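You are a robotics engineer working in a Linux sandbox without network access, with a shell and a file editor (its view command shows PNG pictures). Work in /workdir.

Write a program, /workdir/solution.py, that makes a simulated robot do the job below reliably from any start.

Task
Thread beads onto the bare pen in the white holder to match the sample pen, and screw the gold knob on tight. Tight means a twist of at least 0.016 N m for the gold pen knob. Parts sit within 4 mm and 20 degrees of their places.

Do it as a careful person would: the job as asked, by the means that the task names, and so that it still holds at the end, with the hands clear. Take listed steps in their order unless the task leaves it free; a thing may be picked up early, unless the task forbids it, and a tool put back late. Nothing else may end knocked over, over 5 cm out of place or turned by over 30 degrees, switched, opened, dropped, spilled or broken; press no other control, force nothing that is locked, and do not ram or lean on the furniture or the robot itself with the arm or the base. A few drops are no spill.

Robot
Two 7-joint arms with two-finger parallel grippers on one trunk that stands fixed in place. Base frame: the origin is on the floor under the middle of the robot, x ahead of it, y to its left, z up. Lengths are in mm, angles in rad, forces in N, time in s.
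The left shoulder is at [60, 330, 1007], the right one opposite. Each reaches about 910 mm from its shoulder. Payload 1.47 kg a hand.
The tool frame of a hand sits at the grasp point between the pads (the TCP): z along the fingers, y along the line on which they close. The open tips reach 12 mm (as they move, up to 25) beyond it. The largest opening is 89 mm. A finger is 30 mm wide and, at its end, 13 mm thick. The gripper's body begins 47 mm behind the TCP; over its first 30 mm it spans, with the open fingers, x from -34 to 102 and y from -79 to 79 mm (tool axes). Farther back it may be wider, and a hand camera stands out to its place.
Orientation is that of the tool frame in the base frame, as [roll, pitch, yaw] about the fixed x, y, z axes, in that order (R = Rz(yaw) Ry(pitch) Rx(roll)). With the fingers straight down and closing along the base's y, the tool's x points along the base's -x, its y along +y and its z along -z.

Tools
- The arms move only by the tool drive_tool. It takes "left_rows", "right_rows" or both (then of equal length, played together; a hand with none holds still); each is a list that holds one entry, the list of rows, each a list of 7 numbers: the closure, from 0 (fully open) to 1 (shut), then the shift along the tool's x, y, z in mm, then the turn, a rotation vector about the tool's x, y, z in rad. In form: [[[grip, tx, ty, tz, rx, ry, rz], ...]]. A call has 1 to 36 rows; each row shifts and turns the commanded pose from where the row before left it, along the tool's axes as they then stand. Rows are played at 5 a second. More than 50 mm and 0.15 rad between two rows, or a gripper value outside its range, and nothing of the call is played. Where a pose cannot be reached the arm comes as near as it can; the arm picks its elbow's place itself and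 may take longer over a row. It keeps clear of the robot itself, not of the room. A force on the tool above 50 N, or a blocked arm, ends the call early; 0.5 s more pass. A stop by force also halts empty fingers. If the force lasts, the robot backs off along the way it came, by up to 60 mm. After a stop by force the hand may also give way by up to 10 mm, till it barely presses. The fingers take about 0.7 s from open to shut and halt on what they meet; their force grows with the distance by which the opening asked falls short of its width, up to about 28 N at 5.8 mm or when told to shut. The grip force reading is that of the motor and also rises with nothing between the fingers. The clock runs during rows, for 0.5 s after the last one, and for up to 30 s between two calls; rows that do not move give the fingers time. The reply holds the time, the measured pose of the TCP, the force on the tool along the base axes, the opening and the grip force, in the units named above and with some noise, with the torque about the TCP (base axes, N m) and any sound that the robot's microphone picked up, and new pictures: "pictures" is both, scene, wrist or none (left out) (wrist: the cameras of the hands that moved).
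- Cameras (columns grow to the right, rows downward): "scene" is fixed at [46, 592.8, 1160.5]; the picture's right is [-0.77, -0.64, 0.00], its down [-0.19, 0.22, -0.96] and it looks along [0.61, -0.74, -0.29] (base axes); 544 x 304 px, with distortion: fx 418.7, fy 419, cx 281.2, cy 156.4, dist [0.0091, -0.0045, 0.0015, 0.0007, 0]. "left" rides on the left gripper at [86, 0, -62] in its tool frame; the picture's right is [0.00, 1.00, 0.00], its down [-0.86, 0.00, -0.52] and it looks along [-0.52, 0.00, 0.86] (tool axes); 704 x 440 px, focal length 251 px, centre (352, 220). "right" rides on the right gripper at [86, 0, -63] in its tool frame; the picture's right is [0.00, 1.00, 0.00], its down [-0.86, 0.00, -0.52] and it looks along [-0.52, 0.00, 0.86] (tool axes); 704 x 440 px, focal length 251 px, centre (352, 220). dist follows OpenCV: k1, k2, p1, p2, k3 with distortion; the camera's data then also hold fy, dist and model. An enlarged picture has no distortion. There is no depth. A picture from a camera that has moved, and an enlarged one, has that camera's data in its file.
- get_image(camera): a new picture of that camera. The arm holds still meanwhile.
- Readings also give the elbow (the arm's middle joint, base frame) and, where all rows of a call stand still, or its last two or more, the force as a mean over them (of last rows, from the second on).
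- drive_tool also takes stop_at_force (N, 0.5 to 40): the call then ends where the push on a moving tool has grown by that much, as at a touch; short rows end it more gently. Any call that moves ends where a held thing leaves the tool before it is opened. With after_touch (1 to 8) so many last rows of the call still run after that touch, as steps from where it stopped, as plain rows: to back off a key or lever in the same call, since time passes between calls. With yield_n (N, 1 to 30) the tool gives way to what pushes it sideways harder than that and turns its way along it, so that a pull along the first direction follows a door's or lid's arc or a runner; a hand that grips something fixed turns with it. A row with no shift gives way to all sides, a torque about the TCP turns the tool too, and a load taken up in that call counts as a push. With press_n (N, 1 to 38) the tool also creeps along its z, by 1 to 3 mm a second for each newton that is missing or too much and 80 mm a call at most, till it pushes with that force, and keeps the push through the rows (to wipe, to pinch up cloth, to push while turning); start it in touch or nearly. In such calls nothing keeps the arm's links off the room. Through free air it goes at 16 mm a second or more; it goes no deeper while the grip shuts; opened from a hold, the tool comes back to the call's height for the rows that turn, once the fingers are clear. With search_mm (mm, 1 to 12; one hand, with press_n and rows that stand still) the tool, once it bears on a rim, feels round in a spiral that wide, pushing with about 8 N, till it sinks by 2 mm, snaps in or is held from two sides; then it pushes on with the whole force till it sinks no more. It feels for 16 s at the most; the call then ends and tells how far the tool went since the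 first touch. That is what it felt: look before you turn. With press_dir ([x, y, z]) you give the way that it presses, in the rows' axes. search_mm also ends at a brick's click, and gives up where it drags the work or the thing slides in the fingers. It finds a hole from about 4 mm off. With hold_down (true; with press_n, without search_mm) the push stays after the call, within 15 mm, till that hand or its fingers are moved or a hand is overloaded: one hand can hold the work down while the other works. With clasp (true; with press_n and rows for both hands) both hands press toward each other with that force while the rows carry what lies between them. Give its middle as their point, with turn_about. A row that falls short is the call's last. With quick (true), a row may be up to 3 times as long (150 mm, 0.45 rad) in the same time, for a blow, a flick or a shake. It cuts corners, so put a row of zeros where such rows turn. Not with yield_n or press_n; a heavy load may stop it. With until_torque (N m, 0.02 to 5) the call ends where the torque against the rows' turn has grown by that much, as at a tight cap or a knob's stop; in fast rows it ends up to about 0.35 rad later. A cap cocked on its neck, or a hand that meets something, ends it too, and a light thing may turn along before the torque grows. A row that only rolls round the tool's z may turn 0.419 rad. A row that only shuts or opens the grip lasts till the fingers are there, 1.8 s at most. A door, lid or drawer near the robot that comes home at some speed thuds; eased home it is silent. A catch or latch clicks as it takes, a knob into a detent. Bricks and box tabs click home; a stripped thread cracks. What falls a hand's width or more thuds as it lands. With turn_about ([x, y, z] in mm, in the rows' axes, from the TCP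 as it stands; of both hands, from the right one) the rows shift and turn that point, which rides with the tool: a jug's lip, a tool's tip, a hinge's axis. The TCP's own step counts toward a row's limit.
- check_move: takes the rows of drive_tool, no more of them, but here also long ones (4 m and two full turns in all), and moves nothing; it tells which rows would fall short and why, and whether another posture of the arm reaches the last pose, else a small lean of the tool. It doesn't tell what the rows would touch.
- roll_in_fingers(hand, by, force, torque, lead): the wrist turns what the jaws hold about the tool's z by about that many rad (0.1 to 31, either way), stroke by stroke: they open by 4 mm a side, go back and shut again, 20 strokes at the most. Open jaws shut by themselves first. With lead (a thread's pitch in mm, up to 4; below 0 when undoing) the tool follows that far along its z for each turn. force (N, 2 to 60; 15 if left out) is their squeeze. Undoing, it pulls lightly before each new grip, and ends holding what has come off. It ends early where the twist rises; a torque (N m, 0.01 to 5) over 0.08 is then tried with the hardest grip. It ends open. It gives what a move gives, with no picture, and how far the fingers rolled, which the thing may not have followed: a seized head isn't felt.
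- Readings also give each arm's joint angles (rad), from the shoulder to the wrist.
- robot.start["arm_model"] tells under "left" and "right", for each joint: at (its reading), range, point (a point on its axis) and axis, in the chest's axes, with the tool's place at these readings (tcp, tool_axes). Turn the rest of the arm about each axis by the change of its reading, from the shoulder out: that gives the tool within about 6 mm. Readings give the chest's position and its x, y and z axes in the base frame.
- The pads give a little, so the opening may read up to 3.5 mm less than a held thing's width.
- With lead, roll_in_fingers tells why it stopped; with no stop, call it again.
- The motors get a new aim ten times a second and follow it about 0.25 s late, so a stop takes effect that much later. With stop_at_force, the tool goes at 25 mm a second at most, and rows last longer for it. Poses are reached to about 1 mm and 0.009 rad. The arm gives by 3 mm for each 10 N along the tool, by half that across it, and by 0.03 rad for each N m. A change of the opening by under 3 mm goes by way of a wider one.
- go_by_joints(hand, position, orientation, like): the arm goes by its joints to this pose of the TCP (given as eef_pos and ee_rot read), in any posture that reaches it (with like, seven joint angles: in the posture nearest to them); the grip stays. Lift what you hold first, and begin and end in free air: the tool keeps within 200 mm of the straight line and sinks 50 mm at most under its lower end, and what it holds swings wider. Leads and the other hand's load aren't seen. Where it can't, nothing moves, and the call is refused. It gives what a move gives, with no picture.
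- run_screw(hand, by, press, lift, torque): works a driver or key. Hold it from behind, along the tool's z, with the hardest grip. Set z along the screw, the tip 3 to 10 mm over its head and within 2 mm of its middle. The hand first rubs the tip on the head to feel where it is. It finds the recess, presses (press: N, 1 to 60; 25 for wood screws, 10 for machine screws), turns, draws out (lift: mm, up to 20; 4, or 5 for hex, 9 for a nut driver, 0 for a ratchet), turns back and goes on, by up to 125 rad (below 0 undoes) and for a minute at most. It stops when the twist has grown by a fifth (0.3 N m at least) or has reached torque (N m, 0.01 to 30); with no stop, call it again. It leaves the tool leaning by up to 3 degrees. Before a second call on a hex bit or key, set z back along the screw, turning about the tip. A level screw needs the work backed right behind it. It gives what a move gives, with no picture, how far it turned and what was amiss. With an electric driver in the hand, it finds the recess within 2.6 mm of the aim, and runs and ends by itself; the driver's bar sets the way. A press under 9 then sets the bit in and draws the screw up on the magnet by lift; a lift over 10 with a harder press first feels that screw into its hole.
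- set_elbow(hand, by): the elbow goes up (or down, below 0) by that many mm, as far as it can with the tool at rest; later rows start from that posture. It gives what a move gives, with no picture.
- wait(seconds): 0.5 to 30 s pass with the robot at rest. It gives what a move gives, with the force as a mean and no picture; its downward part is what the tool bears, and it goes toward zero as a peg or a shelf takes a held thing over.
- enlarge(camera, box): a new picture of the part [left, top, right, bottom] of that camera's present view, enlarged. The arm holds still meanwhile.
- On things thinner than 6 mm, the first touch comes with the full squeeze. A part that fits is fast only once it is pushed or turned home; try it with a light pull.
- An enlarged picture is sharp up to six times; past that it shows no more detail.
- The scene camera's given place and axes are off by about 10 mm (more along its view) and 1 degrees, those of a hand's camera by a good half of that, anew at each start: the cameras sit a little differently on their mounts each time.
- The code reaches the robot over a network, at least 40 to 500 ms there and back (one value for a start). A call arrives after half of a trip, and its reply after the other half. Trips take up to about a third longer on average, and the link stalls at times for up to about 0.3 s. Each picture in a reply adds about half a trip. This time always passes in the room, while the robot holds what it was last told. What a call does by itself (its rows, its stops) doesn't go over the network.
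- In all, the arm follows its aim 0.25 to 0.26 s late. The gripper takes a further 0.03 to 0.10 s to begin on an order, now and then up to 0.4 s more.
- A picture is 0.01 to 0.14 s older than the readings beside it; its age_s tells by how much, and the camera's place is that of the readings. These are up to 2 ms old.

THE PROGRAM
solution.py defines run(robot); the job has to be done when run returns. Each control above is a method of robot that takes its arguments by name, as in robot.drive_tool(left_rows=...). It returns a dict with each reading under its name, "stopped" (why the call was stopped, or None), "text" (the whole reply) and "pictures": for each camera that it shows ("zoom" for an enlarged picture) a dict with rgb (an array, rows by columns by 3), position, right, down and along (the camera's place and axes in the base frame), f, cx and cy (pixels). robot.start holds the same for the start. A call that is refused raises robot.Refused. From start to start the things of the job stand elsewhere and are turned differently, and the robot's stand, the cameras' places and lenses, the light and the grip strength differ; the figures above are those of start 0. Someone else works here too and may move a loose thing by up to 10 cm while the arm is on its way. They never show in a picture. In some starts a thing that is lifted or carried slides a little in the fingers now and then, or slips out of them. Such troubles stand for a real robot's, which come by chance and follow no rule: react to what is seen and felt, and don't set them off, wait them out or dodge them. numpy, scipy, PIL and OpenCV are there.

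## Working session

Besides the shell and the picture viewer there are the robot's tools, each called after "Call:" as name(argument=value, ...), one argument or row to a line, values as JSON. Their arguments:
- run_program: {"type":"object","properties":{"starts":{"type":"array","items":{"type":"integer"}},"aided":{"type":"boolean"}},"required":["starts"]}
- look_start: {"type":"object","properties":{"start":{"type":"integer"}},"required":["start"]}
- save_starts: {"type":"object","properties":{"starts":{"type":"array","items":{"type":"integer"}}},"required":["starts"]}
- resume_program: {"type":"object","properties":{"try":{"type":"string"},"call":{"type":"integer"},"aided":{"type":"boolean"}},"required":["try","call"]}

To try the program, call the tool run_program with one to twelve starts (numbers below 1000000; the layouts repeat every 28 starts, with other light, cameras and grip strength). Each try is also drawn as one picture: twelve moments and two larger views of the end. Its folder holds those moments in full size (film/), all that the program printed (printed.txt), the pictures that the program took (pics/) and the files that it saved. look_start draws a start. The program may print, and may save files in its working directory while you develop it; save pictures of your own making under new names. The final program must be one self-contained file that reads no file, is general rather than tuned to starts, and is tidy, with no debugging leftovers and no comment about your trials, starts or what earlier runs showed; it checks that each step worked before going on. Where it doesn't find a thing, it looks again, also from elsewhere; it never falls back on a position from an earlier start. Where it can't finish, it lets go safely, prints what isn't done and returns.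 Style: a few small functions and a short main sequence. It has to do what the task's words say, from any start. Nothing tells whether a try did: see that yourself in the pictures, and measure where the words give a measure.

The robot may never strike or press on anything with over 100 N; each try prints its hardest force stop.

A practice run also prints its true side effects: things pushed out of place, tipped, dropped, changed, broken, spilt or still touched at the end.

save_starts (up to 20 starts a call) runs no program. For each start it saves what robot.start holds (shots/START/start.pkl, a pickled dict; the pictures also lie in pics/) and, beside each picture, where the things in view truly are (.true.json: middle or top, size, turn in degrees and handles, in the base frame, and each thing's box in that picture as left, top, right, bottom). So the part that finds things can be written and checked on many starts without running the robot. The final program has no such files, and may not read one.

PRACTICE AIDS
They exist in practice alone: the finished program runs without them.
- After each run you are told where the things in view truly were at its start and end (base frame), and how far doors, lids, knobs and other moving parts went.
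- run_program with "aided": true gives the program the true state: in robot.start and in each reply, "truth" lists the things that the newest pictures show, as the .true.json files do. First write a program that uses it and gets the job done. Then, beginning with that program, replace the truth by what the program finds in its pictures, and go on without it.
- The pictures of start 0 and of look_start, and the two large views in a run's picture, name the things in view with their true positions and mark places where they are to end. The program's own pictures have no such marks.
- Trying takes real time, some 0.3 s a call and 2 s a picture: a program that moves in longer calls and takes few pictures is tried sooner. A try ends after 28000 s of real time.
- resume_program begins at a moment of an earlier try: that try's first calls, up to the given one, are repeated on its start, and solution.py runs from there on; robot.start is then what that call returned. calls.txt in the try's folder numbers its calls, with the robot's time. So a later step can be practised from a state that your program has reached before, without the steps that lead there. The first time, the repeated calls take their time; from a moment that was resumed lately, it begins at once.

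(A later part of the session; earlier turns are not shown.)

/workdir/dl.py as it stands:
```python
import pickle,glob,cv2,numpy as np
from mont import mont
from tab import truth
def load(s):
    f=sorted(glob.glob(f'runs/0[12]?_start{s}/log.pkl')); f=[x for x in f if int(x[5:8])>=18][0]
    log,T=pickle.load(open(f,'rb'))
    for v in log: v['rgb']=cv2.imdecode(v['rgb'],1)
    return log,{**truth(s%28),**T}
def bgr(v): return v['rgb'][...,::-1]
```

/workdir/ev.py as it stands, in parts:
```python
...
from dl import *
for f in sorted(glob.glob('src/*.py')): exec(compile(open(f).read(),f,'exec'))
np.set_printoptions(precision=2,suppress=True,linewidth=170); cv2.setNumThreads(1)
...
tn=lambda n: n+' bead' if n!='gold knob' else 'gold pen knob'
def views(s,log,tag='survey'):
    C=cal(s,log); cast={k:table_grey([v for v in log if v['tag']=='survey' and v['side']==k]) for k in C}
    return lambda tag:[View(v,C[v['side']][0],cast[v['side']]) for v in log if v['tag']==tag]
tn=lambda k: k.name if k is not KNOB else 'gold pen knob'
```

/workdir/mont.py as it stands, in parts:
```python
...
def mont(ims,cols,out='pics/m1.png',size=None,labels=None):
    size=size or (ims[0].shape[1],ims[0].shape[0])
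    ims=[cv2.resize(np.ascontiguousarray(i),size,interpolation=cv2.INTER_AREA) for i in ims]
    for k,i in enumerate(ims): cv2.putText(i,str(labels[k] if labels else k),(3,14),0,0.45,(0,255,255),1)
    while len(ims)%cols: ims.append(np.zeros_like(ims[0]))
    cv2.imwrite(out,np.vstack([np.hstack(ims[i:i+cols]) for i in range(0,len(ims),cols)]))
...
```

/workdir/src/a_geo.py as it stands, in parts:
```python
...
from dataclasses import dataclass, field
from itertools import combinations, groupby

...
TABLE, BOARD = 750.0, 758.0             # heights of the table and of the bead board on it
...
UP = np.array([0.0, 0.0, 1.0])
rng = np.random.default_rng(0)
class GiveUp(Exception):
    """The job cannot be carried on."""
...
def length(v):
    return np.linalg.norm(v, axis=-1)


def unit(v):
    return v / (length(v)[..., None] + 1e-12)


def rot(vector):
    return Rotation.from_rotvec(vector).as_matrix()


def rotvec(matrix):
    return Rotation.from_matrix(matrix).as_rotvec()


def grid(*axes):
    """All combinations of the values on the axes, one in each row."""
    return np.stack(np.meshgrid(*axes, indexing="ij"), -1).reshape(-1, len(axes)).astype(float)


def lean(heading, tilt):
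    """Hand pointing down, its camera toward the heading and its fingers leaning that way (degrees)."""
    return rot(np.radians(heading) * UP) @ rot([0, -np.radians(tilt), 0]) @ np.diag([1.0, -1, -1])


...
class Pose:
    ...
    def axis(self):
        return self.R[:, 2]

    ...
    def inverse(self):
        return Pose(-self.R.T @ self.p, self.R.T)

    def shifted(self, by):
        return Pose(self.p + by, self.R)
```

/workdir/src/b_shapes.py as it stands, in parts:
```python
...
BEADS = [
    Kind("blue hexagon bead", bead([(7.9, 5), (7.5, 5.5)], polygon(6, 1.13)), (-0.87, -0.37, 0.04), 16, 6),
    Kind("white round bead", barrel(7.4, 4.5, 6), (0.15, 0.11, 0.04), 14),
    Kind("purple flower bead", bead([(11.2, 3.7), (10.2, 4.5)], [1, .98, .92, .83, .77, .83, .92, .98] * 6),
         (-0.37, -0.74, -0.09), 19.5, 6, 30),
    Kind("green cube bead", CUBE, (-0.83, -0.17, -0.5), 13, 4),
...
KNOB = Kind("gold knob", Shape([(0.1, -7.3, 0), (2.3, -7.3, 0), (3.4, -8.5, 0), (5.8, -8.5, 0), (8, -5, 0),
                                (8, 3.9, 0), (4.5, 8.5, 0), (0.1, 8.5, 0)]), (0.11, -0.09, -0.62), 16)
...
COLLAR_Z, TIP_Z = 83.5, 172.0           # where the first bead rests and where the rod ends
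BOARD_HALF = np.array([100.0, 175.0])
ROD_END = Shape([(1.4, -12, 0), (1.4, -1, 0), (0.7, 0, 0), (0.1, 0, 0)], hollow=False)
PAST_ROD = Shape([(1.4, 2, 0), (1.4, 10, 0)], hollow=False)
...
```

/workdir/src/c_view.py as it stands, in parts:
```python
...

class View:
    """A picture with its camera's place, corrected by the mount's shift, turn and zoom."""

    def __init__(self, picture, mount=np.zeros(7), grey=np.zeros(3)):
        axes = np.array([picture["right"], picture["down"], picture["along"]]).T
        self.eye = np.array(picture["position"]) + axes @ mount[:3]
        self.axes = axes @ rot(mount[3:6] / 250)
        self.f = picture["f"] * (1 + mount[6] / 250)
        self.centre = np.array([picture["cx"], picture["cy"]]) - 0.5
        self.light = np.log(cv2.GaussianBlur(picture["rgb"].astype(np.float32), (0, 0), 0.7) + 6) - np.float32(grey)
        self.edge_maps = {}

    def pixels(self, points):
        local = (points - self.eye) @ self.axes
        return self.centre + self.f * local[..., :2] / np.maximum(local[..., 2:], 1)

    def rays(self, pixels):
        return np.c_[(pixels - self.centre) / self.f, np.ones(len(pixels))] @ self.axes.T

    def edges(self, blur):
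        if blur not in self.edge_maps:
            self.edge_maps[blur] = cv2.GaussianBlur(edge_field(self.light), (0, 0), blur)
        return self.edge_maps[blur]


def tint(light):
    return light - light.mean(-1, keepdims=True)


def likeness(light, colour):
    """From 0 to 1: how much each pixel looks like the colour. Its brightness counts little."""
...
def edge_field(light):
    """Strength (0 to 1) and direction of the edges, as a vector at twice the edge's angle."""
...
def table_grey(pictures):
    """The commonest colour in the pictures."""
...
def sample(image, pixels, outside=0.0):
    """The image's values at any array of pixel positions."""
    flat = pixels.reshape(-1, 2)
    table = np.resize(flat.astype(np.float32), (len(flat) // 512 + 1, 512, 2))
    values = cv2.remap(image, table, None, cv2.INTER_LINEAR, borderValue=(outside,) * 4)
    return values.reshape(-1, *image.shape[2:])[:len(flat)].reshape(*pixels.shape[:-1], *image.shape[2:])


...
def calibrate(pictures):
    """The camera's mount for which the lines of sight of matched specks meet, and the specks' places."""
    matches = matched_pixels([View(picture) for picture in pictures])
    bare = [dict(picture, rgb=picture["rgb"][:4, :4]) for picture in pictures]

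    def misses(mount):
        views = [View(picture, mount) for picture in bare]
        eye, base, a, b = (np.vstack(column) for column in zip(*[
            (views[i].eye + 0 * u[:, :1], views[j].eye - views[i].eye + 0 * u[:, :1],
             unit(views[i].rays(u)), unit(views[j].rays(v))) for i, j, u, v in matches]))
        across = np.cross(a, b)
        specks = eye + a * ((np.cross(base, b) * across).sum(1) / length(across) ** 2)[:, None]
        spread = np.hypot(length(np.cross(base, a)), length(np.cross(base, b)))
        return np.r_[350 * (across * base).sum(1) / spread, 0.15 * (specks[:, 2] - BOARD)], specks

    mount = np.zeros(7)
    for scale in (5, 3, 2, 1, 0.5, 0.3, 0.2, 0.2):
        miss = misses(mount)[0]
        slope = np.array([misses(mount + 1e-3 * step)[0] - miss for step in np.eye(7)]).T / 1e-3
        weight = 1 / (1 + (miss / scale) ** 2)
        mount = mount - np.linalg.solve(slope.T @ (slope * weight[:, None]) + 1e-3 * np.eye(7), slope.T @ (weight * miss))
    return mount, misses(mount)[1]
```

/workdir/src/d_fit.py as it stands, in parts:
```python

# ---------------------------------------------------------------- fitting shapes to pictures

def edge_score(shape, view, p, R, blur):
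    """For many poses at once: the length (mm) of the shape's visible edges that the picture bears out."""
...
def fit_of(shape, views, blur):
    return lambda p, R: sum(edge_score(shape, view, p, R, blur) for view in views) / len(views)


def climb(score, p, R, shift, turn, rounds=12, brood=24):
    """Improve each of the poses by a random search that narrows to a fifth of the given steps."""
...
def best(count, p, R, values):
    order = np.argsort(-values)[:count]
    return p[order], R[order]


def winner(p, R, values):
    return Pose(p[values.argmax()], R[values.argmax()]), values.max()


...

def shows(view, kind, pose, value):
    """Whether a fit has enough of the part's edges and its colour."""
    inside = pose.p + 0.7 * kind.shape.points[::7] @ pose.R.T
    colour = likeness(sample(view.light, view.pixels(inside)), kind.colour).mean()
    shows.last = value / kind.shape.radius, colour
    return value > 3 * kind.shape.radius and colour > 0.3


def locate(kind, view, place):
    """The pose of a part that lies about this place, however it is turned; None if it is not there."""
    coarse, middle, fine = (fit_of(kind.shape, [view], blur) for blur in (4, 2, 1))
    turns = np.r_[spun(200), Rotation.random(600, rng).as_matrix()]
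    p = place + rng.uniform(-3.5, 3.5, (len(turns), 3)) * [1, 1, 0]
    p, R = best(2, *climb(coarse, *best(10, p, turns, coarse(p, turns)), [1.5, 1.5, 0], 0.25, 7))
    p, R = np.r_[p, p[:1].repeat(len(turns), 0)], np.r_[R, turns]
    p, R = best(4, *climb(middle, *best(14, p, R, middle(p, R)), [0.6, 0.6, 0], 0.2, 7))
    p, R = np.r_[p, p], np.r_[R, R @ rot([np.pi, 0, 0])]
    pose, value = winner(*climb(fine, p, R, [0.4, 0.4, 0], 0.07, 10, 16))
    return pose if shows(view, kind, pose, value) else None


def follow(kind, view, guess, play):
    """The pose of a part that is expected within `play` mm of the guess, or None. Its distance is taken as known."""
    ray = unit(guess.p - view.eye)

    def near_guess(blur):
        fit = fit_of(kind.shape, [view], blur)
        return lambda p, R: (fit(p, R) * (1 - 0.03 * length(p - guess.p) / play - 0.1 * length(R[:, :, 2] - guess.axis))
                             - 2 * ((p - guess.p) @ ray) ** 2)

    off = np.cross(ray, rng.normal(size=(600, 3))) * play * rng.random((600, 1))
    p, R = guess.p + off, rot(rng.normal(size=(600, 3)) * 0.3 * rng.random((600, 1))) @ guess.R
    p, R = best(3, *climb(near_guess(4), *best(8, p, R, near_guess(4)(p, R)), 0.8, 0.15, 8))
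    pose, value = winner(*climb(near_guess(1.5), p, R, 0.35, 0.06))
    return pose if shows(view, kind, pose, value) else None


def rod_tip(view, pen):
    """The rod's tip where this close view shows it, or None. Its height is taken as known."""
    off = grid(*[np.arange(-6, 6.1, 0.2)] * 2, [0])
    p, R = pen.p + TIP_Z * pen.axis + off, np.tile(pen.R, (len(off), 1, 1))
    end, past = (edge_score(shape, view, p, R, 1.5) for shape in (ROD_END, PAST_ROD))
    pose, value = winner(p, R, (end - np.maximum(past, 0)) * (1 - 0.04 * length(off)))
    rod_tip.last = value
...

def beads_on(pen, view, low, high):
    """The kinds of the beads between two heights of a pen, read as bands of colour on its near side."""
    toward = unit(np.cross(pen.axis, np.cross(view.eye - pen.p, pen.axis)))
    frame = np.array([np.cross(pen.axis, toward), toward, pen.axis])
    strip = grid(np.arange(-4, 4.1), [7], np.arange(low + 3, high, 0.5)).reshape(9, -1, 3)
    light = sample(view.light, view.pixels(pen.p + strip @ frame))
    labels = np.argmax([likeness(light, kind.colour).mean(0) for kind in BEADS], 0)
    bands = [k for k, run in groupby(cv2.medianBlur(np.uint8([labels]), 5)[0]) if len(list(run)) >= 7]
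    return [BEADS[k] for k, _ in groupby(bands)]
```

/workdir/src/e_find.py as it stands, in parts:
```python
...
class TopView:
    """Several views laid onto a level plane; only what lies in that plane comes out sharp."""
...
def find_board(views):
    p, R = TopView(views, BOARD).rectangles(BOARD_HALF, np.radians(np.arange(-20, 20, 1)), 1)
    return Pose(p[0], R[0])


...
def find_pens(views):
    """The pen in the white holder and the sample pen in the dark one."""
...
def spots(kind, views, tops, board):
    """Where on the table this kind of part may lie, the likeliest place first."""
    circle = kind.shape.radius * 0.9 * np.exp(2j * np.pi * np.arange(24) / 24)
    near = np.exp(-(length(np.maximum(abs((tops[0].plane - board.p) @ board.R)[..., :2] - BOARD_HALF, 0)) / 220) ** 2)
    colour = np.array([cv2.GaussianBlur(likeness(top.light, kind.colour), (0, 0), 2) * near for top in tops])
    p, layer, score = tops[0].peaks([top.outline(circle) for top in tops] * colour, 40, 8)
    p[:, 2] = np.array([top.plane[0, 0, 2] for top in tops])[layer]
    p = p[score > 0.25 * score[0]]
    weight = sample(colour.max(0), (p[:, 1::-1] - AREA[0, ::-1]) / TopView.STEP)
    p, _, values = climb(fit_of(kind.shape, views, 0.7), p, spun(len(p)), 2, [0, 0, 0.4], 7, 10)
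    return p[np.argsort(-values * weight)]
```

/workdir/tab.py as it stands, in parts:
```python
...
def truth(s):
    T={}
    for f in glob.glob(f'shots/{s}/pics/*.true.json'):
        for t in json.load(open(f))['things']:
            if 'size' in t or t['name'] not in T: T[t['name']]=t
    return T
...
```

```bash
cd /workdir && python - <<'EOF'
s=open('src/c_view.py').read()
a=s.index('class View'); b=s.index('def tint')
s=s[:a]+'''class Camera:
    """The camera of a picture, corrected by its mount's shift, turn and zoom."""

    def __init__(self, picture, mount):
        axes = np.array([picture["right"], picture["down"], picture["along"]]).T
        self.eye = np.array(picture["position"]) + axes @ mount[:3]
        self.axes = axes @ rot(mount[3:6] / 250)
        self.f = picture["f"] * (1 + mount[6] / 250)
        self.centre = np.array([picture["cx"], picture["cy"]]) - 0.5

    def pixels(self, points):
        local = (points - self.eye) @ self.axes
        return self.centre + self.f * local[..., :2] / np.maximum(local[..., 2:], 1)

    def rays(self, pixels):
        return np.c_[(pixels - self.centre) / self.f, np.ones(len(pixels))] @ self.axes.T


class View(Camera):
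    """A picture as the log of its colours against the grey of the table."""

    def __init__(self, picture, mount=np.zeros(7), grey=np.zeros(3)):
        super().__init__(picture, mount)
        self.light = np.log(cv2.GaussianBlur(picture["rgb"].astype(np.float32), (0, 0), 0.7) + 6) - np.float32(grey)
        self.edge_maps = {}

    def edges(self, blur):
        if blur not in self.edge_maps:
            self.edge_maps[blur] = cv2.GaussianBlur(edge_field(self.light), (0, 0), blur)
        return self.edge_maps[blur]


'''+s[b:]
s=s.replace('''    bare = [dict(picture, rgb=picture["rgb"][:4, :4]) for picture in pictures]
''','').replace("views = [View(picture, mount) for picture in bare]","views = [Camera(picture, mount) for picture in pictures]")
open('src/c_view.py','w').write(s)

s=open('src/a_geo.py').read()
s=s.replace('''def grid(''','''def turn_onto(a, b):
    """The smallest rotation that takes direction a to direction b."""
    across = np.cross(a, b)
    return rot(unit(across) * np.arctan2(length(across), a @ b))


def grid(''')
s=s.replace('''    """Hand pointing down, its camera toward the heading and its fingers leaning that way (degrees)."""
    return rot(np.radians(heading) * UP) @ rot([0, -np.radians(tilt), 0]) @ np.diag([1.0, -1, -1])''','''    """Hand pointing down, its camera toward the heading and its fingers leaning that way (degrees)."""
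    heading, tilt = (np.radians(angle)[..., None] for angle in (heading, tilt))
    return rot(heading * UP) @ rot(tilt * [0, -1, 0]) @ np.diag([1.0, -1, -1])''')
s=s.replace('''        return Pose(self.p + by, self.R)
''','''        return Pose(self.p + by, self.R)

    def at(self, height):
        return self.p + height * self.axis


@dataclass
class Block:
    """An obstacle: a rectangle with these half sides, widened all round by the radius, solid below its top."""
    pose: Pose
    top: float
    radius: float = 0.0
    half: tuple = (0, 0)

    def distance(self, points):
        local = (points - self.pose.p) @ self.pose.R
        aside = length(np.maximum(abs(local[..., :2]) - self.half, 0)) - self.radius
        return np.hypot(np.maximum(aside, 0), np.maximum(local[..., 2] - self.top, 0))
''')
open('src/a_geo.py','w').write(s)

s=open('src/d_fit.py').read()
a=s.index('def shows'); b=s.index('def locate')
s=s[:a]+s[b:]
s=s.replace('''    pose, value = winner(*climb(fine, p, R, [0.4, 0.4, 0], 0.07, 10, 16))
    return pose if shows(view, kind, pose, value) else None
''','''    pose, value = winner(*climb(fine, p, R, [0.4, 0.4, 0], 0.07, 10, 16))
    inside = pose.p + 0.7 * kind.shape.points[::7] @ pose.R.T
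    colour = likeness(sample(view.light, view.pixels(inside)), kind.colour).mean()
    vivid = length(tint(np.array(kind.colour))) > 0.2
    note('locate', kind.name, value / kind.shape.radius, colour)
    return pose if value > (3 if vivid else 4.6) * kind.shape.radius and colour > 0.25 else None


def at_rest(kind, sightings, board):
    """The pose of a lying part from (view, pose) pairs: set level, and as high as the lines of sight agree."""
    def joint(shift, R):
        return sum(edge_score(kind.shape, view, pose.p + shift, R, 2) for view, pose in sightings)

    turns = np.array([pose.R for _, pose in sightings])
    R = winner(*climb(joint, np.zeros((len(turns), 3)), turns, 0.2, 0.12))[0].R
    upright = abs(R[2, 2])
    if not 0.26 < upright < 0.94:
        R = turn_onto(R[:, 2], unit(R[:, 2] * (UP if upright > 0.5 else 1 - UP))) @ R
    supports = np.r_[TABLE, BOARD:BOARD + 30]
    middles = supports[:, None] - (kind.shape.points @ R[2]).min()
    places = np.array([view.eye + (pose.p - view.eye) * (middles - view.eye[2]) / (pose.p - view.eye)[2]
                       for view, pose in sightings])
    usual = np.where(board.distance(places[-1] * (1 - UP)) > 0, TABLE, BOARD)
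    doubt = length(places[0] - places[-1]) + 2 * (supports != usual) + (supports > BOARD)
    return Pose(places[-1, doubt.argmin()], R)
''')
a=s.index('def follow'); b=s.index('def beads_on')
s=s[:a]+'''def follow(kind, view, guess):
    """The pose of a held part that is expected near the guess. Its distance from the camera is taken as known."""
    ray = unit(guess.p - view.eye)

    def near_guess(blur):
        fit = fit_of(kind.shape, [view], blur)
        return lambda p, R: (fit(p, R) * (1 - 0.01 * length(p - guess.p) - 0.2 * length(R[:, :, 2] - guess.axis))
                             - 2 * ((p - guess.p) @ ray) ** 2)

    off = np.cross(ray, rng.normal(size=(600, 3))) * 4 * rng.random((600, 1))
    p, R = guess.p + off, rot(rng.normal(size=(600, 3)) * 0.3 * rng.random((600, 1))) @ guess.R
    p, R = best(3, *climb(near_guess(4), *best(8, p, R, near_guess(4)(p, R)), 0.8, 0.15, 8))
    pose, value = winner(*climb(near_guess(1.5), p, R, 0.35, 0.06))
    note('follow', kind.name, value / kind.shape.radius)
    return pose


def rod_tip(views, pen):
    """The rod's tip where close views from two sides show it, or None."""
    def near_guess(blur):
        end, past = (fit_of(shape, views, blur) for shape in (ROD_END, PAST_ROD))
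        return lambda p, R: (end(p, R) - np.maximum(past(p, R), 0)) * (1 - 0.02 * length(p - pen.at(TIP_Z)))

    p = pen.at(TIP_Z) + grid(*[np.arange(-8, 8.1, 0.5)] * 2, [-2, 0, 2])
    R = np.tile(pen.R, (len(p), 1, 1))
    pose, value = winner(*climb(near_guess(1.2), *best(12, p, R, near_guess(2)(p, R)), [0.3, 0.3, 0.8], 0))
    note('rod_tip', value)
    return pose.p if value > 2 else None


'''+s[b:]
open('src/d_fit.py','w').write(s)

s=open('src/e_find.py').read()
s=s.replace("    return Pose(p[0], R[0])\n","    return Block(Pose(p[0], R[0]), 0, 0, BOARD_HALF)\n")
s=s.replace("near = np.exp(-(length(np.maximum(abs((tops[0].plane - board.p) @ board.R)[..., :2] - BOARD_HALF, 0)) / 220) ** 2)","near = np.exp(-(board.distance(tops[0].plane) / 220) ** 2)")
open('src/e_find.py','w').write(s)
s=open('src/b_shapes.py').read()
s=s.replace("BOARD_HALF = np.array([100.0, 175.0])","BOARD_HALF = (100, 175)")
open('src/b_shapes.py','w').write(s)
EOF
cat > src/f_arm.py <<'EOF'

# ---------------------------------------------------------------- the arms

OPEN = 88.9                     # the gripper's largest opening
CLEAR = 952.0                   # a height at which the hand passes over the pens
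EYE = np.array([86, 0, -62])    # the camera in the tool frame
NEAREST, FARTHEST = 260, 625    # usable distances from a shoulder to its wrist


def hand_balls(opening):
    """Balls (x, y, z, radius) in the tool frame that cover the hand; the fingertips are mere points."""
    y = opening / 2
    half = np.vstack([grid(*block) for block in (
        ([-15, -7, 0, 7, 15], [y - 6, y, y + 6], [25], [0]), ([-15, 15], [y + 3], [17, 9], [0]),
        ([-8, 0, 8], [y + 13], [19, 10], [0]), ([-9, 9], [y + 10], [-6], [9]), ([0], [y + 27], [-27], [17]),
        ([-24, 0, 24], [12, 38, 64], [-58, -85], [17]), ([-20, 20], [28], [-115, -145], [26]),
        ([-44], [15], [-105], [22]), ([62, 90], [16], [-80], [24]), ([0], [0], [-180, -230], [45]))])
    return np.vstack([half, half * [1, -1, 1, 1]])


class Arm:
    """One arm. `pose` is where its hand reads to be, `aim` where it was last told to be."""

    def __init__(self, robot, side):
        self.robot, self.side, self.sign = robot, side, 1 if side == "left" else -1
        self.shoulder = np.array([60, 330 * self.sign, 1007])
        self.rest = Pose(np.array([380, 480 * self.sign, 1080]), lean(0, 10))
        self.grip = 0.0
        self.read(robot.start)
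        self.first_pose = self.pose
        self.mount = self.grey = self.other = self.taken_at = None

    def read(self, reply, aim=None):
        self.pose = Pose(np.array(reply[f"{self.side}_eef_pos"]),
                         Rotation.from_euler("xyz", reply[f"{self.side}_ee_rot"]).as_matrix())
        self.width = reply[f"{self.side}_grip_width"]
        aim = aim or self.pose
        self.aim = Pose(self.pose.p + np.clip(aim.p - self.pose.p, -0.7, 0.7),
                        self.pose.R @ rot(np.clip(rotvec(self.pose.R.T @ aim.R), -0.0045, 0.0045)))

    # -- reach and room; these take many hand poses at once

    def wrist(self, p, R):
        flange, along = p - 247 * R[..., 2], R[..., 2]
        return flange + 76 * unit(np.cross(along, np.cross(self.shoulder - flange, along)))

    def stretch(self, p, R):
        return length(self.wrist(p, R) - self.shoulder)

    def bearings(self, p, R):
        """The direction from the shoulder to the wrist, and the hand's heading against it."""
        outward = (self.wrist(p, R) - self.shoulder) @ [1, 1j, 0]
        return np.angle(outward), np.angle(R[..., 1] @ [1j, -1, 0] / outward)

    def balls(self, p, R, opening):
        """Middles and radii of balls that cover the hand, the wrist and (the last six) the forearm."""
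        hand, wrist = hand_balls(opening), self.wrist(p, R)
        bend = np.sqrt(np.maximum(325 ** 2 - self.stretch(p, R) ** 2 / 4, 0))
        forearm = np.linspace(wrist, (wrist + self.shoulder) / 2 + 0.6 * bend[..., None] * UP, 7, axis=-2)
        middles = p[..., None, :] + hand[:, :3] @ np.swapaxes(R, -1, -2)
        return np.concatenate([middles, forearm], -2), np.r_[hand[:, 3], [55] * 7]

    def lifted(self, p, R, level=CLEAR):
        middles, radii = self.balls(p, R, 30)
        return p + np.maximum(level - (middles[..., 2] - radii)[..., :-6].min(-1, keepdims=True), 0) * UP

    def effort(self, p, R, blocks, opening):
        """How hard each pose is to come down to among the blocks; infinite where it cannot be done."""
        stretch = np.array([self.stretch(p, R), self.stretch(self.lifted(p, R), R)])
        middles, radii = self.balls(p, R, opening)
        gaps = np.min([block.distance(middles) for block in blocks], 0) - radii
        room = (gaps / (4 + np.minimum(radii, 12))).min(1)
        lowest = (middles[..., 2] - radii)[:, radii > 0].min(1)
        roll = abs(self.bearings(p, R)[1])
        cost = 12 * np.maximum(1 - room, 0) ** 2 + (roll / 1.2) ** 2 + np.maximum(stretch.max(0) - 580, 0) / 15
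        possible = (room > 0.1) & (lowest > BOARD + 4) & (roll < 2.7)
        return np.where(possible & (stretch.min(0) > NEAREST) & (stretch.max(0) < FARTHEST), cost, np.inf)

    # -- moving

    def play(self, rows, goal, **limits):
        """Play rows that lead to the goal. False if the hand was stopped or fell short."""
        start, way = self.aim.p, unit(goal.p - self.aim.p)
        rows = [[self.grip, *map(float, row)] for row in rows]
        for first in range(0, len(rows), 36):
            reply = self.robot.drive_tool(**{f"{self.side}_rows": [rows[first:first + 36]]}, **limits)
            if reply["stopped"]:
                self.read(reply)
                self.read(reply, Pose(start + way * ((self.pose.p - start) @ way), self.pose.R))
                return False
        self.read(reply, goal)
        return length(self.pose.p - goal.p) < 3 and length(rotvec(self.pose.R.T @ goal.R)) < 0.05

    def move(self, *goals, step=30, **limits):
        """Go in straight lines through the goals."""
        rows = []
        for start, goal in zip((self.aim, *goals), goals):
            change = start.inverse() @ goal
            turn = rotvec(change.R)
            count = int(max(length(change.p) / step, length(turn) / 0.12) + 0.99)
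            rows += [[*rot(-turn * k / count) @ change.p / count, *turn / count] for k in range(count)]
        return not rows or self.play(rows + [[0] * 6], goals[-1], **limits)

    def feel(self, goal, step=1.2, force=2.5):
        """Go slowly toward the goal. False if the hand met something on the way."""
        return self.move(goal, step=step, stop_at_force=force)

    def twist(self, pivot, angle, step, **limits):
        """Turn the hand clockwise about the pivot's axis. Gives how far it turned and whether it got to the end."""
        before, count = self.pose, int(abs(angle) / step) + 1
        local = self.aim.inverse() @ pivot
        goal = pivot @ Pose(0 * UP, rot(-angle * UP)) @ local.inverse()
        rows = [[0, 0, 0, *-angle / count * local.axis]] * count
        arrived = self.play(rows, goal, turn_about=local.p.tolist(), **limits)
        return rotvec(before.R @ self.pose.R.T) @ pivot.axis, arrived

    def set_width(self, width):
        self.grip = float(np.clip(1 - width / OPEN, 0, 1))
        self.play([[0] * 6], self.aim)

    def holds(self, kind):
        return abs(self.width - kind.width) < 3.3

    def way_up(self, pose):
        """The pose lifted over the pens, and a higher one from which the arm may swing by its joints."""
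        high = self.lifted(pose.p, pose.R, CLEAR + 45)
        while self.stretch(high, pose.R) > FARTHEST - 5:
            high = high + 10 * unit((self.shoulder - high) * (1 - UP))
        return Pose(self.lifted(pose.p, pose.R), pose.R), Pose(high, pose.R)

    def swing(self, goal):
        """Rise, swing over the pens and come down to the goal. False if the arm does not get there."""
        self.move(*self.way_up(self.aim))
        low, high = self.way_up(goal)
        outward, roll = self.bearings(high.p, high.R)
        try:
            self.read(self.robot.go_by_joints(
                hand=self.side, position=high.p.tolist(), orientation=Rotation.from_matrix(high.R).as_euler("xyz").tolist(),
                like=[float(-self.sign * outward), 0, 0, 1.5, 0, 0.8, float(self.sign * roll)]))
        except self.robot.Refused:
            return False
        return length(high.p - goal.p) < 1 or self.move(low, goal)

    def park(self):
        return length(self.pose.p - self.rest.p) < 10 or self.swing(self.rest)

    def travel(self, goal):
        return self.other.park() and self.swing(goal)

    # -- seeing

    def picture(self, box):
        return self.robot.enlarge(camera=self.side, box=[int(edge) for edge in box])["pictures"]["zoom"]

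    def zoom(self, point, factor=6):
        """An enlarged view round a point."""
        first = self.robot.start["pictures"][self.side]
        pixel = Camera(first, self.mount).pixels((self.first_pose @ self.pose.inverse() @ Pose(point)).p)
        size = np.array(first["rgb"].shape[1::-1])
        corner = np.clip(pixel - size / factor / 2, 0, size - size / factor).round()
        return View(self.picture(np.r_[corner, corner + (size / factor).round()]), self.mount, self.grey)

EOF
cat > src/g_plan.py <<'EOF'

# ---------------------------------------------------------------- the desk and where the hands go on it

# Hand poses (x, y, z, heading, tilt) from which the left camera sees the table; the right one's are mirrored.
SURVEY = [(500, 220, 1060, -10, 35), (620, 340, 1050, -75, 42), (680, 170, 1040, -60, 20),
          (560, 40, 1050, 15, 22), (470, 60, 1050, -25, 45)]
PLAY = 12       # the fingers come down this much wider than a part
PEEK = 55       # height over a grasp from which the part is looked at once more


def pen_blocks(pen):
    return [Block(pen, 23, 0, (35, 35)), Block(pen, 44, 30), Block(pen, TIP_Z + 10, 11)]


class Desk:
    """The two arms and what is known of the things on the desk."""

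    def __init__(self, robot):
        self.arms = left, right = Arm(robot, "left"), Arm(robot, "right")
        left.other, right.other = right, left
        self.loose = BEADS + [KNOB]
        self.board = self.pen = self.sample = self.spots = None

    def survey(self):
        """Find everything afresh, each time from slightly other places. The first survey calibrates the cameras."""
        views = []
        for arm in self.arms:
            pictures = []
            for x, y, z, heading, tilt in SURVEY:
                aside = 0 if arm.mount is None else rng.uniform(-25, 25)
                if arm.travel(Pose(np.array([x, arm.sign * y + aside, z]), lean(arm.sign * heading, tilt))):
                    pictures.append(arm.picture([100, 0, 604, 315]))
            if len(pictures) < 3:
                raise GiveUp(f"the {arm.side} hand cannot look over the table")
            if arm.mount is None:
                arm.mount, arm.grey = calibrate(pictures), table_grey(pictures)
            views += [View(picture, arm.mount, arm.grey) for picture in pictures]
        self.board = find_board(views)
        self.pen, self.sample = find_pens(views)
        tops = [TopView(views, support + 7) for support in (TABLE, BOARD)]
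        self.spots = {kind: spots(kind, views, tops, self.board) for kind in self.loose}

    def blocks(self, but=None):
        parts = [Block(Pose(self.spots[kind][0]), 9, kind.shape.radius) for kind in self.loose if kind is not but]
        return parts + pen_blocks(self.pen) + pen_blocks(self.sample)

    def hidden(self, point, eyes):
        """For each eye: whether a pen stands between it and the point."""
        line = point + np.linspace(30, 250, 23)[:, None, None] * unit(eyes - point)
        return np.min([pen_blocks(pen)[2].distance(line) for pen in (self.pen, self.sample)], (0, 1)) < 8

    def views_of(self, point, slant, tilt, factor):
        """Views of a point from above, slanting by so many degrees; each is taken from another side."""
        headings = np.arange(-120, 121, 30)
        R = lean(headings, tilt)
        away = rot(np.radians(headings)[:, None] * UP) @ [-np.tan(np.radians(slant)), 0, 1]
        eyes = point + away * (1020 + (R[0] @ EYE)[2] - point[2])
        p = eyes - R @ EYE
        costs = np.array([arm.effort(p, R, self.blocks(), OPEN) + 9 * self.hidden(point, eyes)
                          + length(arm.pose.p - point) / 200 for arm in self.arms])
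        for which, i in zip(*np.unravel_index(np.argsort(costs, None), costs.shape)):
            arm = self.arms[which]
            if np.isfinite(costs[which, i]) and arm.travel(Pose(p[i], R[i])):
                yield arm.zoom(point, factor)


def round_rod(pen, held, height):
    """Hand poses in steps of 10 degrees round a pen that bring a held part onto its axis at this height."""
    R = pen.R @ rot(np.radians(np.arange(0, 360, 10))[:, None] * UP) @ held.R.T
    return pen.at(height) - R @ held.p, R


def rod_efforts(desk, arm, held):
    p, R = round_rod(desk.pen, held, TIP_Z - 15)
    return arm.effort(p, R, pen_blocks(desk.sample), 34)


def in_hand(tilt):
    """The usual place of a part between the pads of a hand that leans by so much against its hole."""
    return Pose(np.array([np.clip(-0.25 * tilt, -10, 10), 0, 19]), lean(0, tilt).T)


def grasps(kind, part, board):
    """Hand poses with the part between the pads' corners, clear of the ground: p, R, tilt to its hole, hold (mm)."""
    across = kind.first + 90 + np.arange(0, 360, 360 / kind.grips)
    heading, flip, tilt, side = grid(across, [0] if kind is KNOB else [0, 180], TILTS, [-11, -8, -4, 0, 4, 8, 11]).T
    R = part.R @ lean(heading, tilt + flip)
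    keep = (R[:, 2, 2] < -0.65) & (abs(R[:, 2, 1]) < 0.5)
    R, tilt, side = R[keep], tilt[keep], side[keep]
    p = part.p - side[:, None] * R[..., 0] - 18 * R[..., 2]
    tips = hand_balls(kind.width + PLAY)
    tips = tips[tips[:, 3] == 0, :3] @ R.transpose(0, 2, 1)
    support = part.p[2] + (kind.shape.points @ part.R[2]).min()
    for _ in range(2):
        points = p[:, None] + tips
        ground = np.maximum(np.where(board.distance(points * (1 - UP)) > 3, TABLE, BOARD), support)
        p = p + R[..., 2] * (np.maximum(ground + 1 - points[..., 2], 0).max(1) / R[:, 2, 2])[:, None]
    return p, R, tilt, np.minimum(25 - ((part.p - p) * R[..., 2]).sum(1), 15 - abs(side))


TILTS = [-20, -10, 0, 5, 10, 15, 20, 25, 30, 35, 40, 45, 55, 65, 75]


def plan_grasp(desk, kind, part, failed, stay=None):
    """The arm and hand pose that suit both taking the part and threading it, or None.

    Grasps like the failed ones are shunned, and those near the present pose of the arm `stay` are liked."""
    p, R, tilt, hold = grasps(kind, part, desk.board)
    costs = 2 * np.maximum(6 - hold, 0) ** 1.3 + abs(tilt - 10) / 15 + 5 * abs(R[:, 2, 1])
    costs = np.where(hold > (2 if kind.grips == 36 else 0), costs, np.inf)
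    costs += 6 * desk.hidden(part.p, p + R @ EYE + PEEK * UP)
    costs += sum(5 * (R[..., 1] @ grasp.R[:, 1]) ** 10 for grasp in failed)
    totals = []
    for arm in desk.arms:
        at_rod = np.array([rod_efforts(desk, arm, in_hand(angle)).min() for angle in TILTS])
        total = costs + at_rod[np.searchsorted(TILTS, tilt)]
        if stay:
            total += 3 * (length(rotvec(R @ stay.pose.R.T)) if arm is stay else 2)
        usable = np.isfinite(total)
        total[usable] += arm.effort(p[usable], R[usable], desk.blocks(but=kind), kind.width + PLAY)
        totals.append(total)
    which, i = np.unravel_index(np.argmin(totals), np.shape(totals))
    note('plan', kind.name, which, 'cost', np.min(totals), 'tilt', tilt[i], 'hold', hold[i], 'held', R[i].T @ (part.p - p[i]), 'roll', desk.arms[which].bearings(p[i], R[i])[1])
    return (desk.arms[which], Pose(p[i], R[i])) if np.isfinite(np.min(totals)) else None


def plan_strokes(desk, knob):
    """The arm, its first pose on the knob and the angle (rad) through which it can turn the knob at a time."""
    options = []
    for arm, tilt in product(desk.arms, range(0, 46, 5)):
        p, R = round_rod(knob, in_hand(tilt), 0)
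        effort = arm.effort(p, R, pen_blocks(desk.sample), KNOB.width + PLAY)
        for first, steps in product(range(36), range(2, 15)):
            worst = effort[first - np.arange(steps + 1)].max()
            options.append((worst + 60 / steps + tilt / 5, arm, Pose(p[first], R[first]), np.radians(10 * steps), tilt))
    cost, *plan, tilt = min(options, key=lambda option: option[0])
    note('strokes', cost, plan[0].side, plan[2], tilt)
    if not np.isfinite(cost):
        raise GiveUp("no hand can turn the knob")
    return plan

EOF
python - <<'EOF'
s=open('/workdir/src/a_geo.py').read().replace('import combinations, groupby','import combinations, groupby, islice, product')
open('/workdir/src/a_geo.py','w').write(s)
s=open('/workdir/src/c_view.py').read()
s=s.replace('''    """The camera's mount for which the lines of sight of matched specks meet, and the specks' places."""''','''    """The camera's mount for which the lines of sight of matched specks meet."""''')
s=s.replace(", 0.15 * (specks[:, 2] - BOARD)], specks",", 0.15 * (specks[:, 2] - BOARD)]").replace("misses(mount)[0]","misses(mount)").replace("step)[0] - miss","step) - miss").replace("    return mount, misses(mount)[1]","    return mount")
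open('/workdir/src/c_view.py','w').write(s)
s=open('/workdir/ev.py').read()
s=s.replace("for f in sorted(glob","NOTES=[]\ndef note(*a): NOTES.append(a)\nfor f in sorted(glob").replace("C[v['side']][0]","C[v['side']][0]")
open('/workdir/ev.py','w').write(s)
EOF
cat > t14.py <<'EOF'
from ev import *
class FakeRobot: pass
for s in range(int(sys.argv[1]),28,2):
    T=truth(s); r=FakeRobot(); r.start=pickle.load(open(f'shots/{s}/start.pkl','rb')); d=Desk(r); t=time.time()
    def penpose(t,b):
        c=np.array(t['centre']); R=rot(np.radians(t['yaw'])*UP)
        if t['tilt']>3: R=turn_onto(UP,unit(UP+np.tan(np.radians(t['tilt']))*(np.array([1,0,0]) if s==10 else np.array([0,-1,0]))))@R
        return Pose(c-R[:,2]*t['size'][2]/2,R)
    if any(n not in T or 'size' not in T[n] for n in ['cream bead board','bare pen stand','finished sample pen']): print(s,'no truth'); continue
    b=T['cream bead board']; d.board=Block(Pose(np.r_[b['centre'][:2],BOARD],rot(np.radians(b['yaw']+90)*UP)),0,0,BOARD_HALF)
    d.pen,d.sample=(penpose(T[n],d.board) for n in('bare pen stand','finished sample pen'))
    d.loose=[k for k in d.loose if tn(k) in T]; d.spots={k:np.array([T[tn(k)]['centre']]) for k in d.loose}
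    o=[]
    for k in BEADS[:7]+[KNOB]:
        if k not in d.loose: continue
        tt=T[tn(k)]; R=rot(np.radians(tt['yaw'])*UP); c=np.array(tt['centre'])
        if tt['tilt']>3:
            e=np.eye(3); g=np.array([d.board.distance((c+10*v)*(1-UP))-d.board.distance((c-10*v)*(1-UP)) for v in e]); g=unit(g)
            R=rot(np.cross(UP,g)*np.radians(tt['tilt']))@R
        sup=TABLE if tt['foot_top_z'][0]<755 else BOARD
        c[2]=sup-(k.shape.points@R[2]).min()
        P=plan_grasp(d,k,Pose(c,R),[]); n=NOTES[-1]
        o.append(f"{k.name[:2]}{'LR'[n[2]]} c{n[4]:.0f} t{n[6]:.0f} h{n[8]:.1f}"+('*' if tt['tilt']>3 else '')); d.loose.remove(k)
    plan_strokes(d,Pose(d.pen.at(TIP_Z+7),d.pen.R)); n=NOTES[-1]
    print(s,d.pen.p[:2].round(),'|'.join(o),f"S{n[2][0]} c{n[1]:.0f} {np.degrees(n[3]):.0f} t{n[4]}",'%.0fs'%(time.time()-t),flush=True)
EOF
(python t14.py 0 > o0.txt 2>&1 & python t14.py 1 > o1.txt 2>&1; wait); sort -n o0.txt o1.txt
```

```text
0 no truth
1 [ 613. -194.] blR c4 t0 h4.5|whR c3 t0 h5.0|puL c15 t25 h2.0|grL c7 t30 h4.0|reL c7 t35 h3.9|yeR c16 t30 h1.7|piR c6 t25 h4.0|goR c2 t20 h5.4 Sr c5 140 t0 4s
2 no truth
3 [ 524. -125.] blR c5 t0 h4.5|whR c6 t15 h4.0|puL c9 t5 h3.2|grL c3 t5 h4.9|reR c2 t0 h5.5|yeR c8 t0 h3.5|piL c2 t5 h5.4|goR c0 t10 h6.4 Sr c5 140 t0 4s
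4 [669.   4.] blR c10 t30 h2.9|whR c6 t15 h4.0|puL c11 t15 h2.6|grL c6 t15 h4.0|reL cinf t-20 h-3.6|yeL c11 t15 h2.6|piL c6 t15 h4.3|goL c3 t20 h4.9 Sl c12 100 t10 3s
5 [777.  43.] blL c11 t35 h2.7|whL c9 t35 h3.3|puL c16 t25 h2.0|grL c7 t35 h3.9|reL c7 t35 h3.9|yeL c16 t25 h2.0|piL c7 t35 h4.0|goL c6 t25 h5.0 Sl c17 80 t35 2s
6 [676.   7.] blR c11 t30 h2.9|whL c6 t20 h3.9|puL c11 t15 h2.6|grL c6 t20 h4.0|reL c6 t20 h4.0|yeR c13 t15 h2.6|piL c7 t65 h5.7*|goL c1 t15 h5.9 Sl c12 110 t15 3s
7 [647. -53.] blR c6 t10 h3.9|whL c17 t30 h3.5|puL c11 t15 h2.6|grL c6 t20 h4.0|reR c4 t0 h5.5|yeL c15 t75 h2.7*|piL c5 t10 h4.9|goR c0 t10 h6.4 Sr c8 140 t0 3s
8 [ 605. -151.] blL c10 t25 h3.1|whL c10 t35 h3.3|puL c13 t20 h2.3|grL c6 t25 h4.0|reR c3 t0 h5.5|yeL c16 t35 h1.5|piL c6 t25 h4.0|goL c3 t20 h5.4 Sr c5 140 t0 3s
9 no truth
10 [710.  20.] blL c13 t45 h2.4|whL c10 t45 h3.1|puL c19 t35 h1.5|grL c10 t40 h3.8|reL c8 t45 h3.8|yeL c18 t35 h1.5|piL c7 t45 h4.0|goL c7 t45 h4.0 Sl c20 70 t45 2s
11 [560. -35.] blR c5 t0 h4.5|whR c3 t0 h5.0|puL c8 t0 h3.5|grL c2 t0 h5.5|reL c3 t0 h5.5|yeR c13 t0 h3.5|piL c10 t55 h4.0*|goR c2 t20 h5.4 Sr c5 140 t0 4s
12 [615. -85.] blR c5 t0 h4.5|whL c9 t35 h3.3|puL c11 t15 h2.6|grL c6 t20 h4.0|reL c6 t20 h4.0|yeR c7 t0 h3.5|piL c4 t10 h4.9|goR c7 t20 h5.4 Sr c5 140 t0 4s
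13 [ 576. -164.] blR c4 t0 h4.5|whR c3 t0 h5.0|puR c9 t0 h3.5|grR c4 t0 h5.5|reR c3 t0 h5.5|yeL c15 t15 h2.6*|piR c1 t0 h6.0|goR c3 t0 h7.0 Sr c5 140 t0 4s
14 [607.  34.] blR c11 t35 h2.7|whL c17 t0 h4.0|puL c8 t0 h3.5|grL c6 t0 h4.0|reL cinf t-20 h-3.6|yeL c8 t0 h3.5|piL c2 t5 h5.4|goR c6 t35 h4.3 Sl c6 140 t0 4s
15 [ 609. -311.] blR c5 t0 h4.5|whL cinf t20 h-24.4*|puR c15 t30 h1.7|grR c6 t20 h4.0|reR c6 t10 h4.4|yeR c7 t0 h3.5|piR c1 t0 h6.0|goR c0 t5 h6.2 Sr c5 140 t0 3s
16 [681.  61.] blL c6 t10 h3.9|whL c6 t15 h4.0|puL c10 t10 h2.8|grL c5 t10 h4.4|reL c5 t10 h4.4|yeL c10 t10 h2.8|piL c3 t10 h4.9|goL c0 t15 h5.9 Sl c10 130 t10 3s
17 no truth
18 [ 675. -104.] blL c10 t30 h2.9|whL c9 t35 h3.3|puR c12 t20 h2.3|grR c5 t10 h4.4|reR c4 t10 h4.4|yeR c9 t10 h2.8|piL c6 t30 h4.0|goR c0 t10 h6.4 Sr c8 140 t0 4s
19 no truth
20 [726. -91.] blR c13 t45 h2.4|whR c15 t10 h4.0|puL c17 t30 h1.7|grL c8 t40 h3.8|reL cinf t-20 h-3.6|yeR c12 t15 h2.6|piL c7 t40 h4.0|goR c6 t35 h4.3 Sr c13 110 t20 3s
21 no truth
22 [771. -37.] blR c11 t35 h2.7|whR c9 t35 h3.3|puL cinf t-20 h-5.7|grR c8 t40 h3.8|reR c7 t35 h3.9|yeR c16 t25 h2.0|piR c7 t45 h4.0|goR c5 t25 h5.0 Sr c17 90 t35 3s
23 [622.  -3.] blR c8 t0 h4.5|whR c5 t5 h4.4|puL c9 t10 h2.8|grL c4 t5 h4.9|reR c3 t5 h4.9|yeR c9 t5 h3.2|piL c2 t5 h5.4|goL c2 t15 h5.9 Sr c8 140 t0 5s
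24 [701. -89.] blR c7 t15 h3.6|whR c9 t15 h4.0|puL c15 t25 h2.0|grL c7 t35 h3.9|reR c6 t30 h4.0|yeR c16 t35 h1.5|piR c5 t5 h5.4*|goR c7 t75 h5.4* Sr c11 110 t10 3s
25 no truth
26 [ 513. -164.] blR c7 t0 h4.5|whR c6 t20 h3.9|puL c10 t10 h2.8|grL c4 t10 h4.4|reR c2 t0 h5.5|yeR c7 t0 h3.5|piL c3 t10 h4.9|goR c9 t0 h7.0 Sr c5 140 t0 3s
27 [ 489. -260.] blR c4 t0 h4.5|whR c7 t0 h5.0|puR c16 t25 h2.0|grR c6 t25 h4.0|reR c1 t0 h5.5|yeR c9 t0 h3.5|piR c4 t10 h4.9|goR c0 t10 h6.4 Sr c5 140 t0 3s
```

```bash
cd /workdir && python - <<'EOF'
from ev import *
for s,n in ((4,'red barrel bead'),(14,'red barrel bead'),(20,'red barrel bead'),(15,'white round bead'),(22,'purple flower bead')):
    T=truth(s); c=np.array(T[n]['centre'])
    print(s,n,c,T[n]['tilt'],'pen',T['bare pen stand']['centre'],T['bare pen stand']['yaw'],'sample',T['finished sample pen']['centre'],'board',T['cream bead board']['centre'],T['cream bead board']['yaw'])
    print('   near',[(m[:10],t['centre']) for m,t in T.items() if 'centre' in t and m!=n and length(np.array(t['centre'])[:2]-c[:2])<45])
for s in (0,2,9,17,19,21,25): print(s,[n for n in ['cream bead board','bare pen stand','finished sample pen'] if n not in truth(s) or 'size' not in truth(s)[n]])
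EOF
```

```text
4 red barrel bead [726.  13. 764.] 0 pen [669.0, 4.0, 844.0] -89.0 sample [723.0, -105.0, 849.0] board [668.0, 24.0, 754.0] -89.0
   near []
14 red barrel bead [669.  24. 764.] 0 pen [607.0, 34.0, 844.0] -93.0 sample [653.0, -79.0, 849.0] board [609.0, 54.0, 754.0] -93.0
   near []
20 red barrel bead [791. -62. 764.] 0 pen [726.0, -91.0, 844.0] -87.0 sample [784.0, -198.0, 849.0] board [725.0, -71.0, 754.0] -87.0
   near []
15 white round bead [ 508. -184.  757.] 64 pen [609.0, -311.0, 836.0] 53.0 sample [667.0, -197.0, 849.0] board [615.0, -67.0, 754.0] -90.0
   near []
22 purple flower bead [592. 133. 754.] 0 pen [771.0, -37.0, 844.0] -131.0 sample [762.0, -145.0, 849.0] board [710.0, -15.0, 754.0] -90.0
   near [('blue hexag', [622.0, 123.0, 763.0])]
0 ['cream bead board', 'finished sample pen']
2 ['cream bead board', 'finished sample pen']
9 ['cream bead board', 'finished sample pen']
17 ['finished sample pen']
19 ['cream bead board', 'finished sample pen']
21 ['cream bead board', 'finished sample pen']
25 ['cream bead board']
```

```bash
cd /workdir && cat > dev/c2.py <<'EOF'
def note(*a): pass
def run(robot):
    import pickle
    d=Desk(robot); a=d.arms[0]; a.other.park(); log=[]
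    sc=robot.start['pictures']['scene']; eye=np.array(sc['position'])
    p=np.array([430,200,1040.]); h=np.degrees(np.arctan2(*(p-eye)[1::-1]))
    for head,w in((h,26),(h,50),(h+90,26),(h+180,26)):
        print(a.swing(Pose(p,lean(head,0)))); a.set_width(w)
        c=Camera(sc,np.zeros(7)).pixels(p+75*UP)
        z=robot.enlarge(camera='scene',box=[int(c[0]-160),0,int(c[0]+160),200])['pictures']['zoom']
        log.append((z,a.pose.p,a.pose.R,a.width))
    pickle.dump(log,open('log.pkl','wb'))
EOF
cat src/*.py dev/c2.py > solution.py
```

```text
(no output)
```

Call:
run_program(
  starts=[1],
)

```text
start 1: the program ran to its end; ended at 25 s after 13 calls; force stops 0; side effects: none; picture: runs/020_start1/film.png
truly, at the start (base frame, mm): bare pen stand middle [613.0, -194.0, 844.0], turned -5.0 degrees; blue hexagon bead middle [587.0, -37.0, 763.0], turned -47.0 degrees; white round bead middle [664.0, -289.0, 756.0], turned 151.0 degrees; purple flower bead middle [616.0, 218.0, 754.0], turned -97.0 degrees; green cube bead middle [740.0, 194.0, 756.0], turned -54.0 degrees; red barrel bead middle [758.0, 32.0, 764.0], turned 159.0 degrees; yellow star bead middle [765.0, -18.0, 762.0], turned -12.0 degrees; pink round bead middle [591.0, 155.0, 757.0], turned -128.0 degrees; gold pen knob middle [732.0, -104.0, 766.0], turned 120.0 degrees; black round bead middle [617.0, 22.0, 765.0], turned -68.0 degrees; orange cube bead middle [677.0, -29.0, 764.0], turned 24.0 degrees; cream bead board middle [674.0, -82.0, 754.0], turned -91.0 degrees; finished sample pen middle [724.0, -213.0, 849.0], turned -91.0 degrees
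truly, at the end (base frame, mm): bare pen stand middle [613.0, -194.0, 844.0], turned -5.0 degrees; blue hexagon bead middle [587.0, -37.0, 763.0], turned -47.0 degrees; white round bead middle [664.0, -289.0, 756.0], turned 151.0 degrees; purple flower bead middle [616.0, 218.0, 754.0], turned -97.0 degrees; green cube bead middle [740.0, 194.0, 756.0], turned -54.0 degrees; red barrel bead middle [758.0, 32.0, 764.0], turned 159.0 degrees; yellow star bead middle [765.0, -18.0, 762.0], turned -12.0 degrees; pink round bead middle [591.0, 155.0, 757.0], turned -128.0 degrees; gold pen knob middle [732.0, -104.0, 766.0], turned 120.0 degrees; black round bead middle [617.0, 22.0, 765.0], turned -68.0 degrees; orange cube bead middle [677.0, -29.0, 764.0], turned 24.0 degrees
True
True
True
True
```

```bash
cd /workdir && cat > t15.py <<'EOF'
from ev import *
log=pickle.load(open('runs/020_start1/log.pkl','rb')); ims=[]
for i,(z,p,R,w) in enumerate(log):
    c=Camera(z,np.zeros(7))
    a,b=np.meshgrid(np.arange(-130,130,.6),np.arange(-210,45,.6))
    pts=np.dstack([a*0,a,b] if i!=2 else [a,a*0,b])
    im=sample(np.float32(z['rgb'][...,::-1]),c.pixels(p+pts@R.T)); im=np.uint8(255*(np.clip(im*1.6,0,255)/255)**.5)
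    for u in range(-120,130,20):
        cv2.line(im,(int((u+130)/.6),0),(int((u+130)/.6),999),(0,160,0) if u else (0,0,255),1); 
    for v in range(-200,45,20): cv2.line(im,(0,int((v+210)/.6)),(999,int((v+210)/.6)),(0,160,0) if v else (0,0,255),1)
    ims.append(im)
mont(ims,2)
EOF
python t15.py
```

```text
(no output)
```

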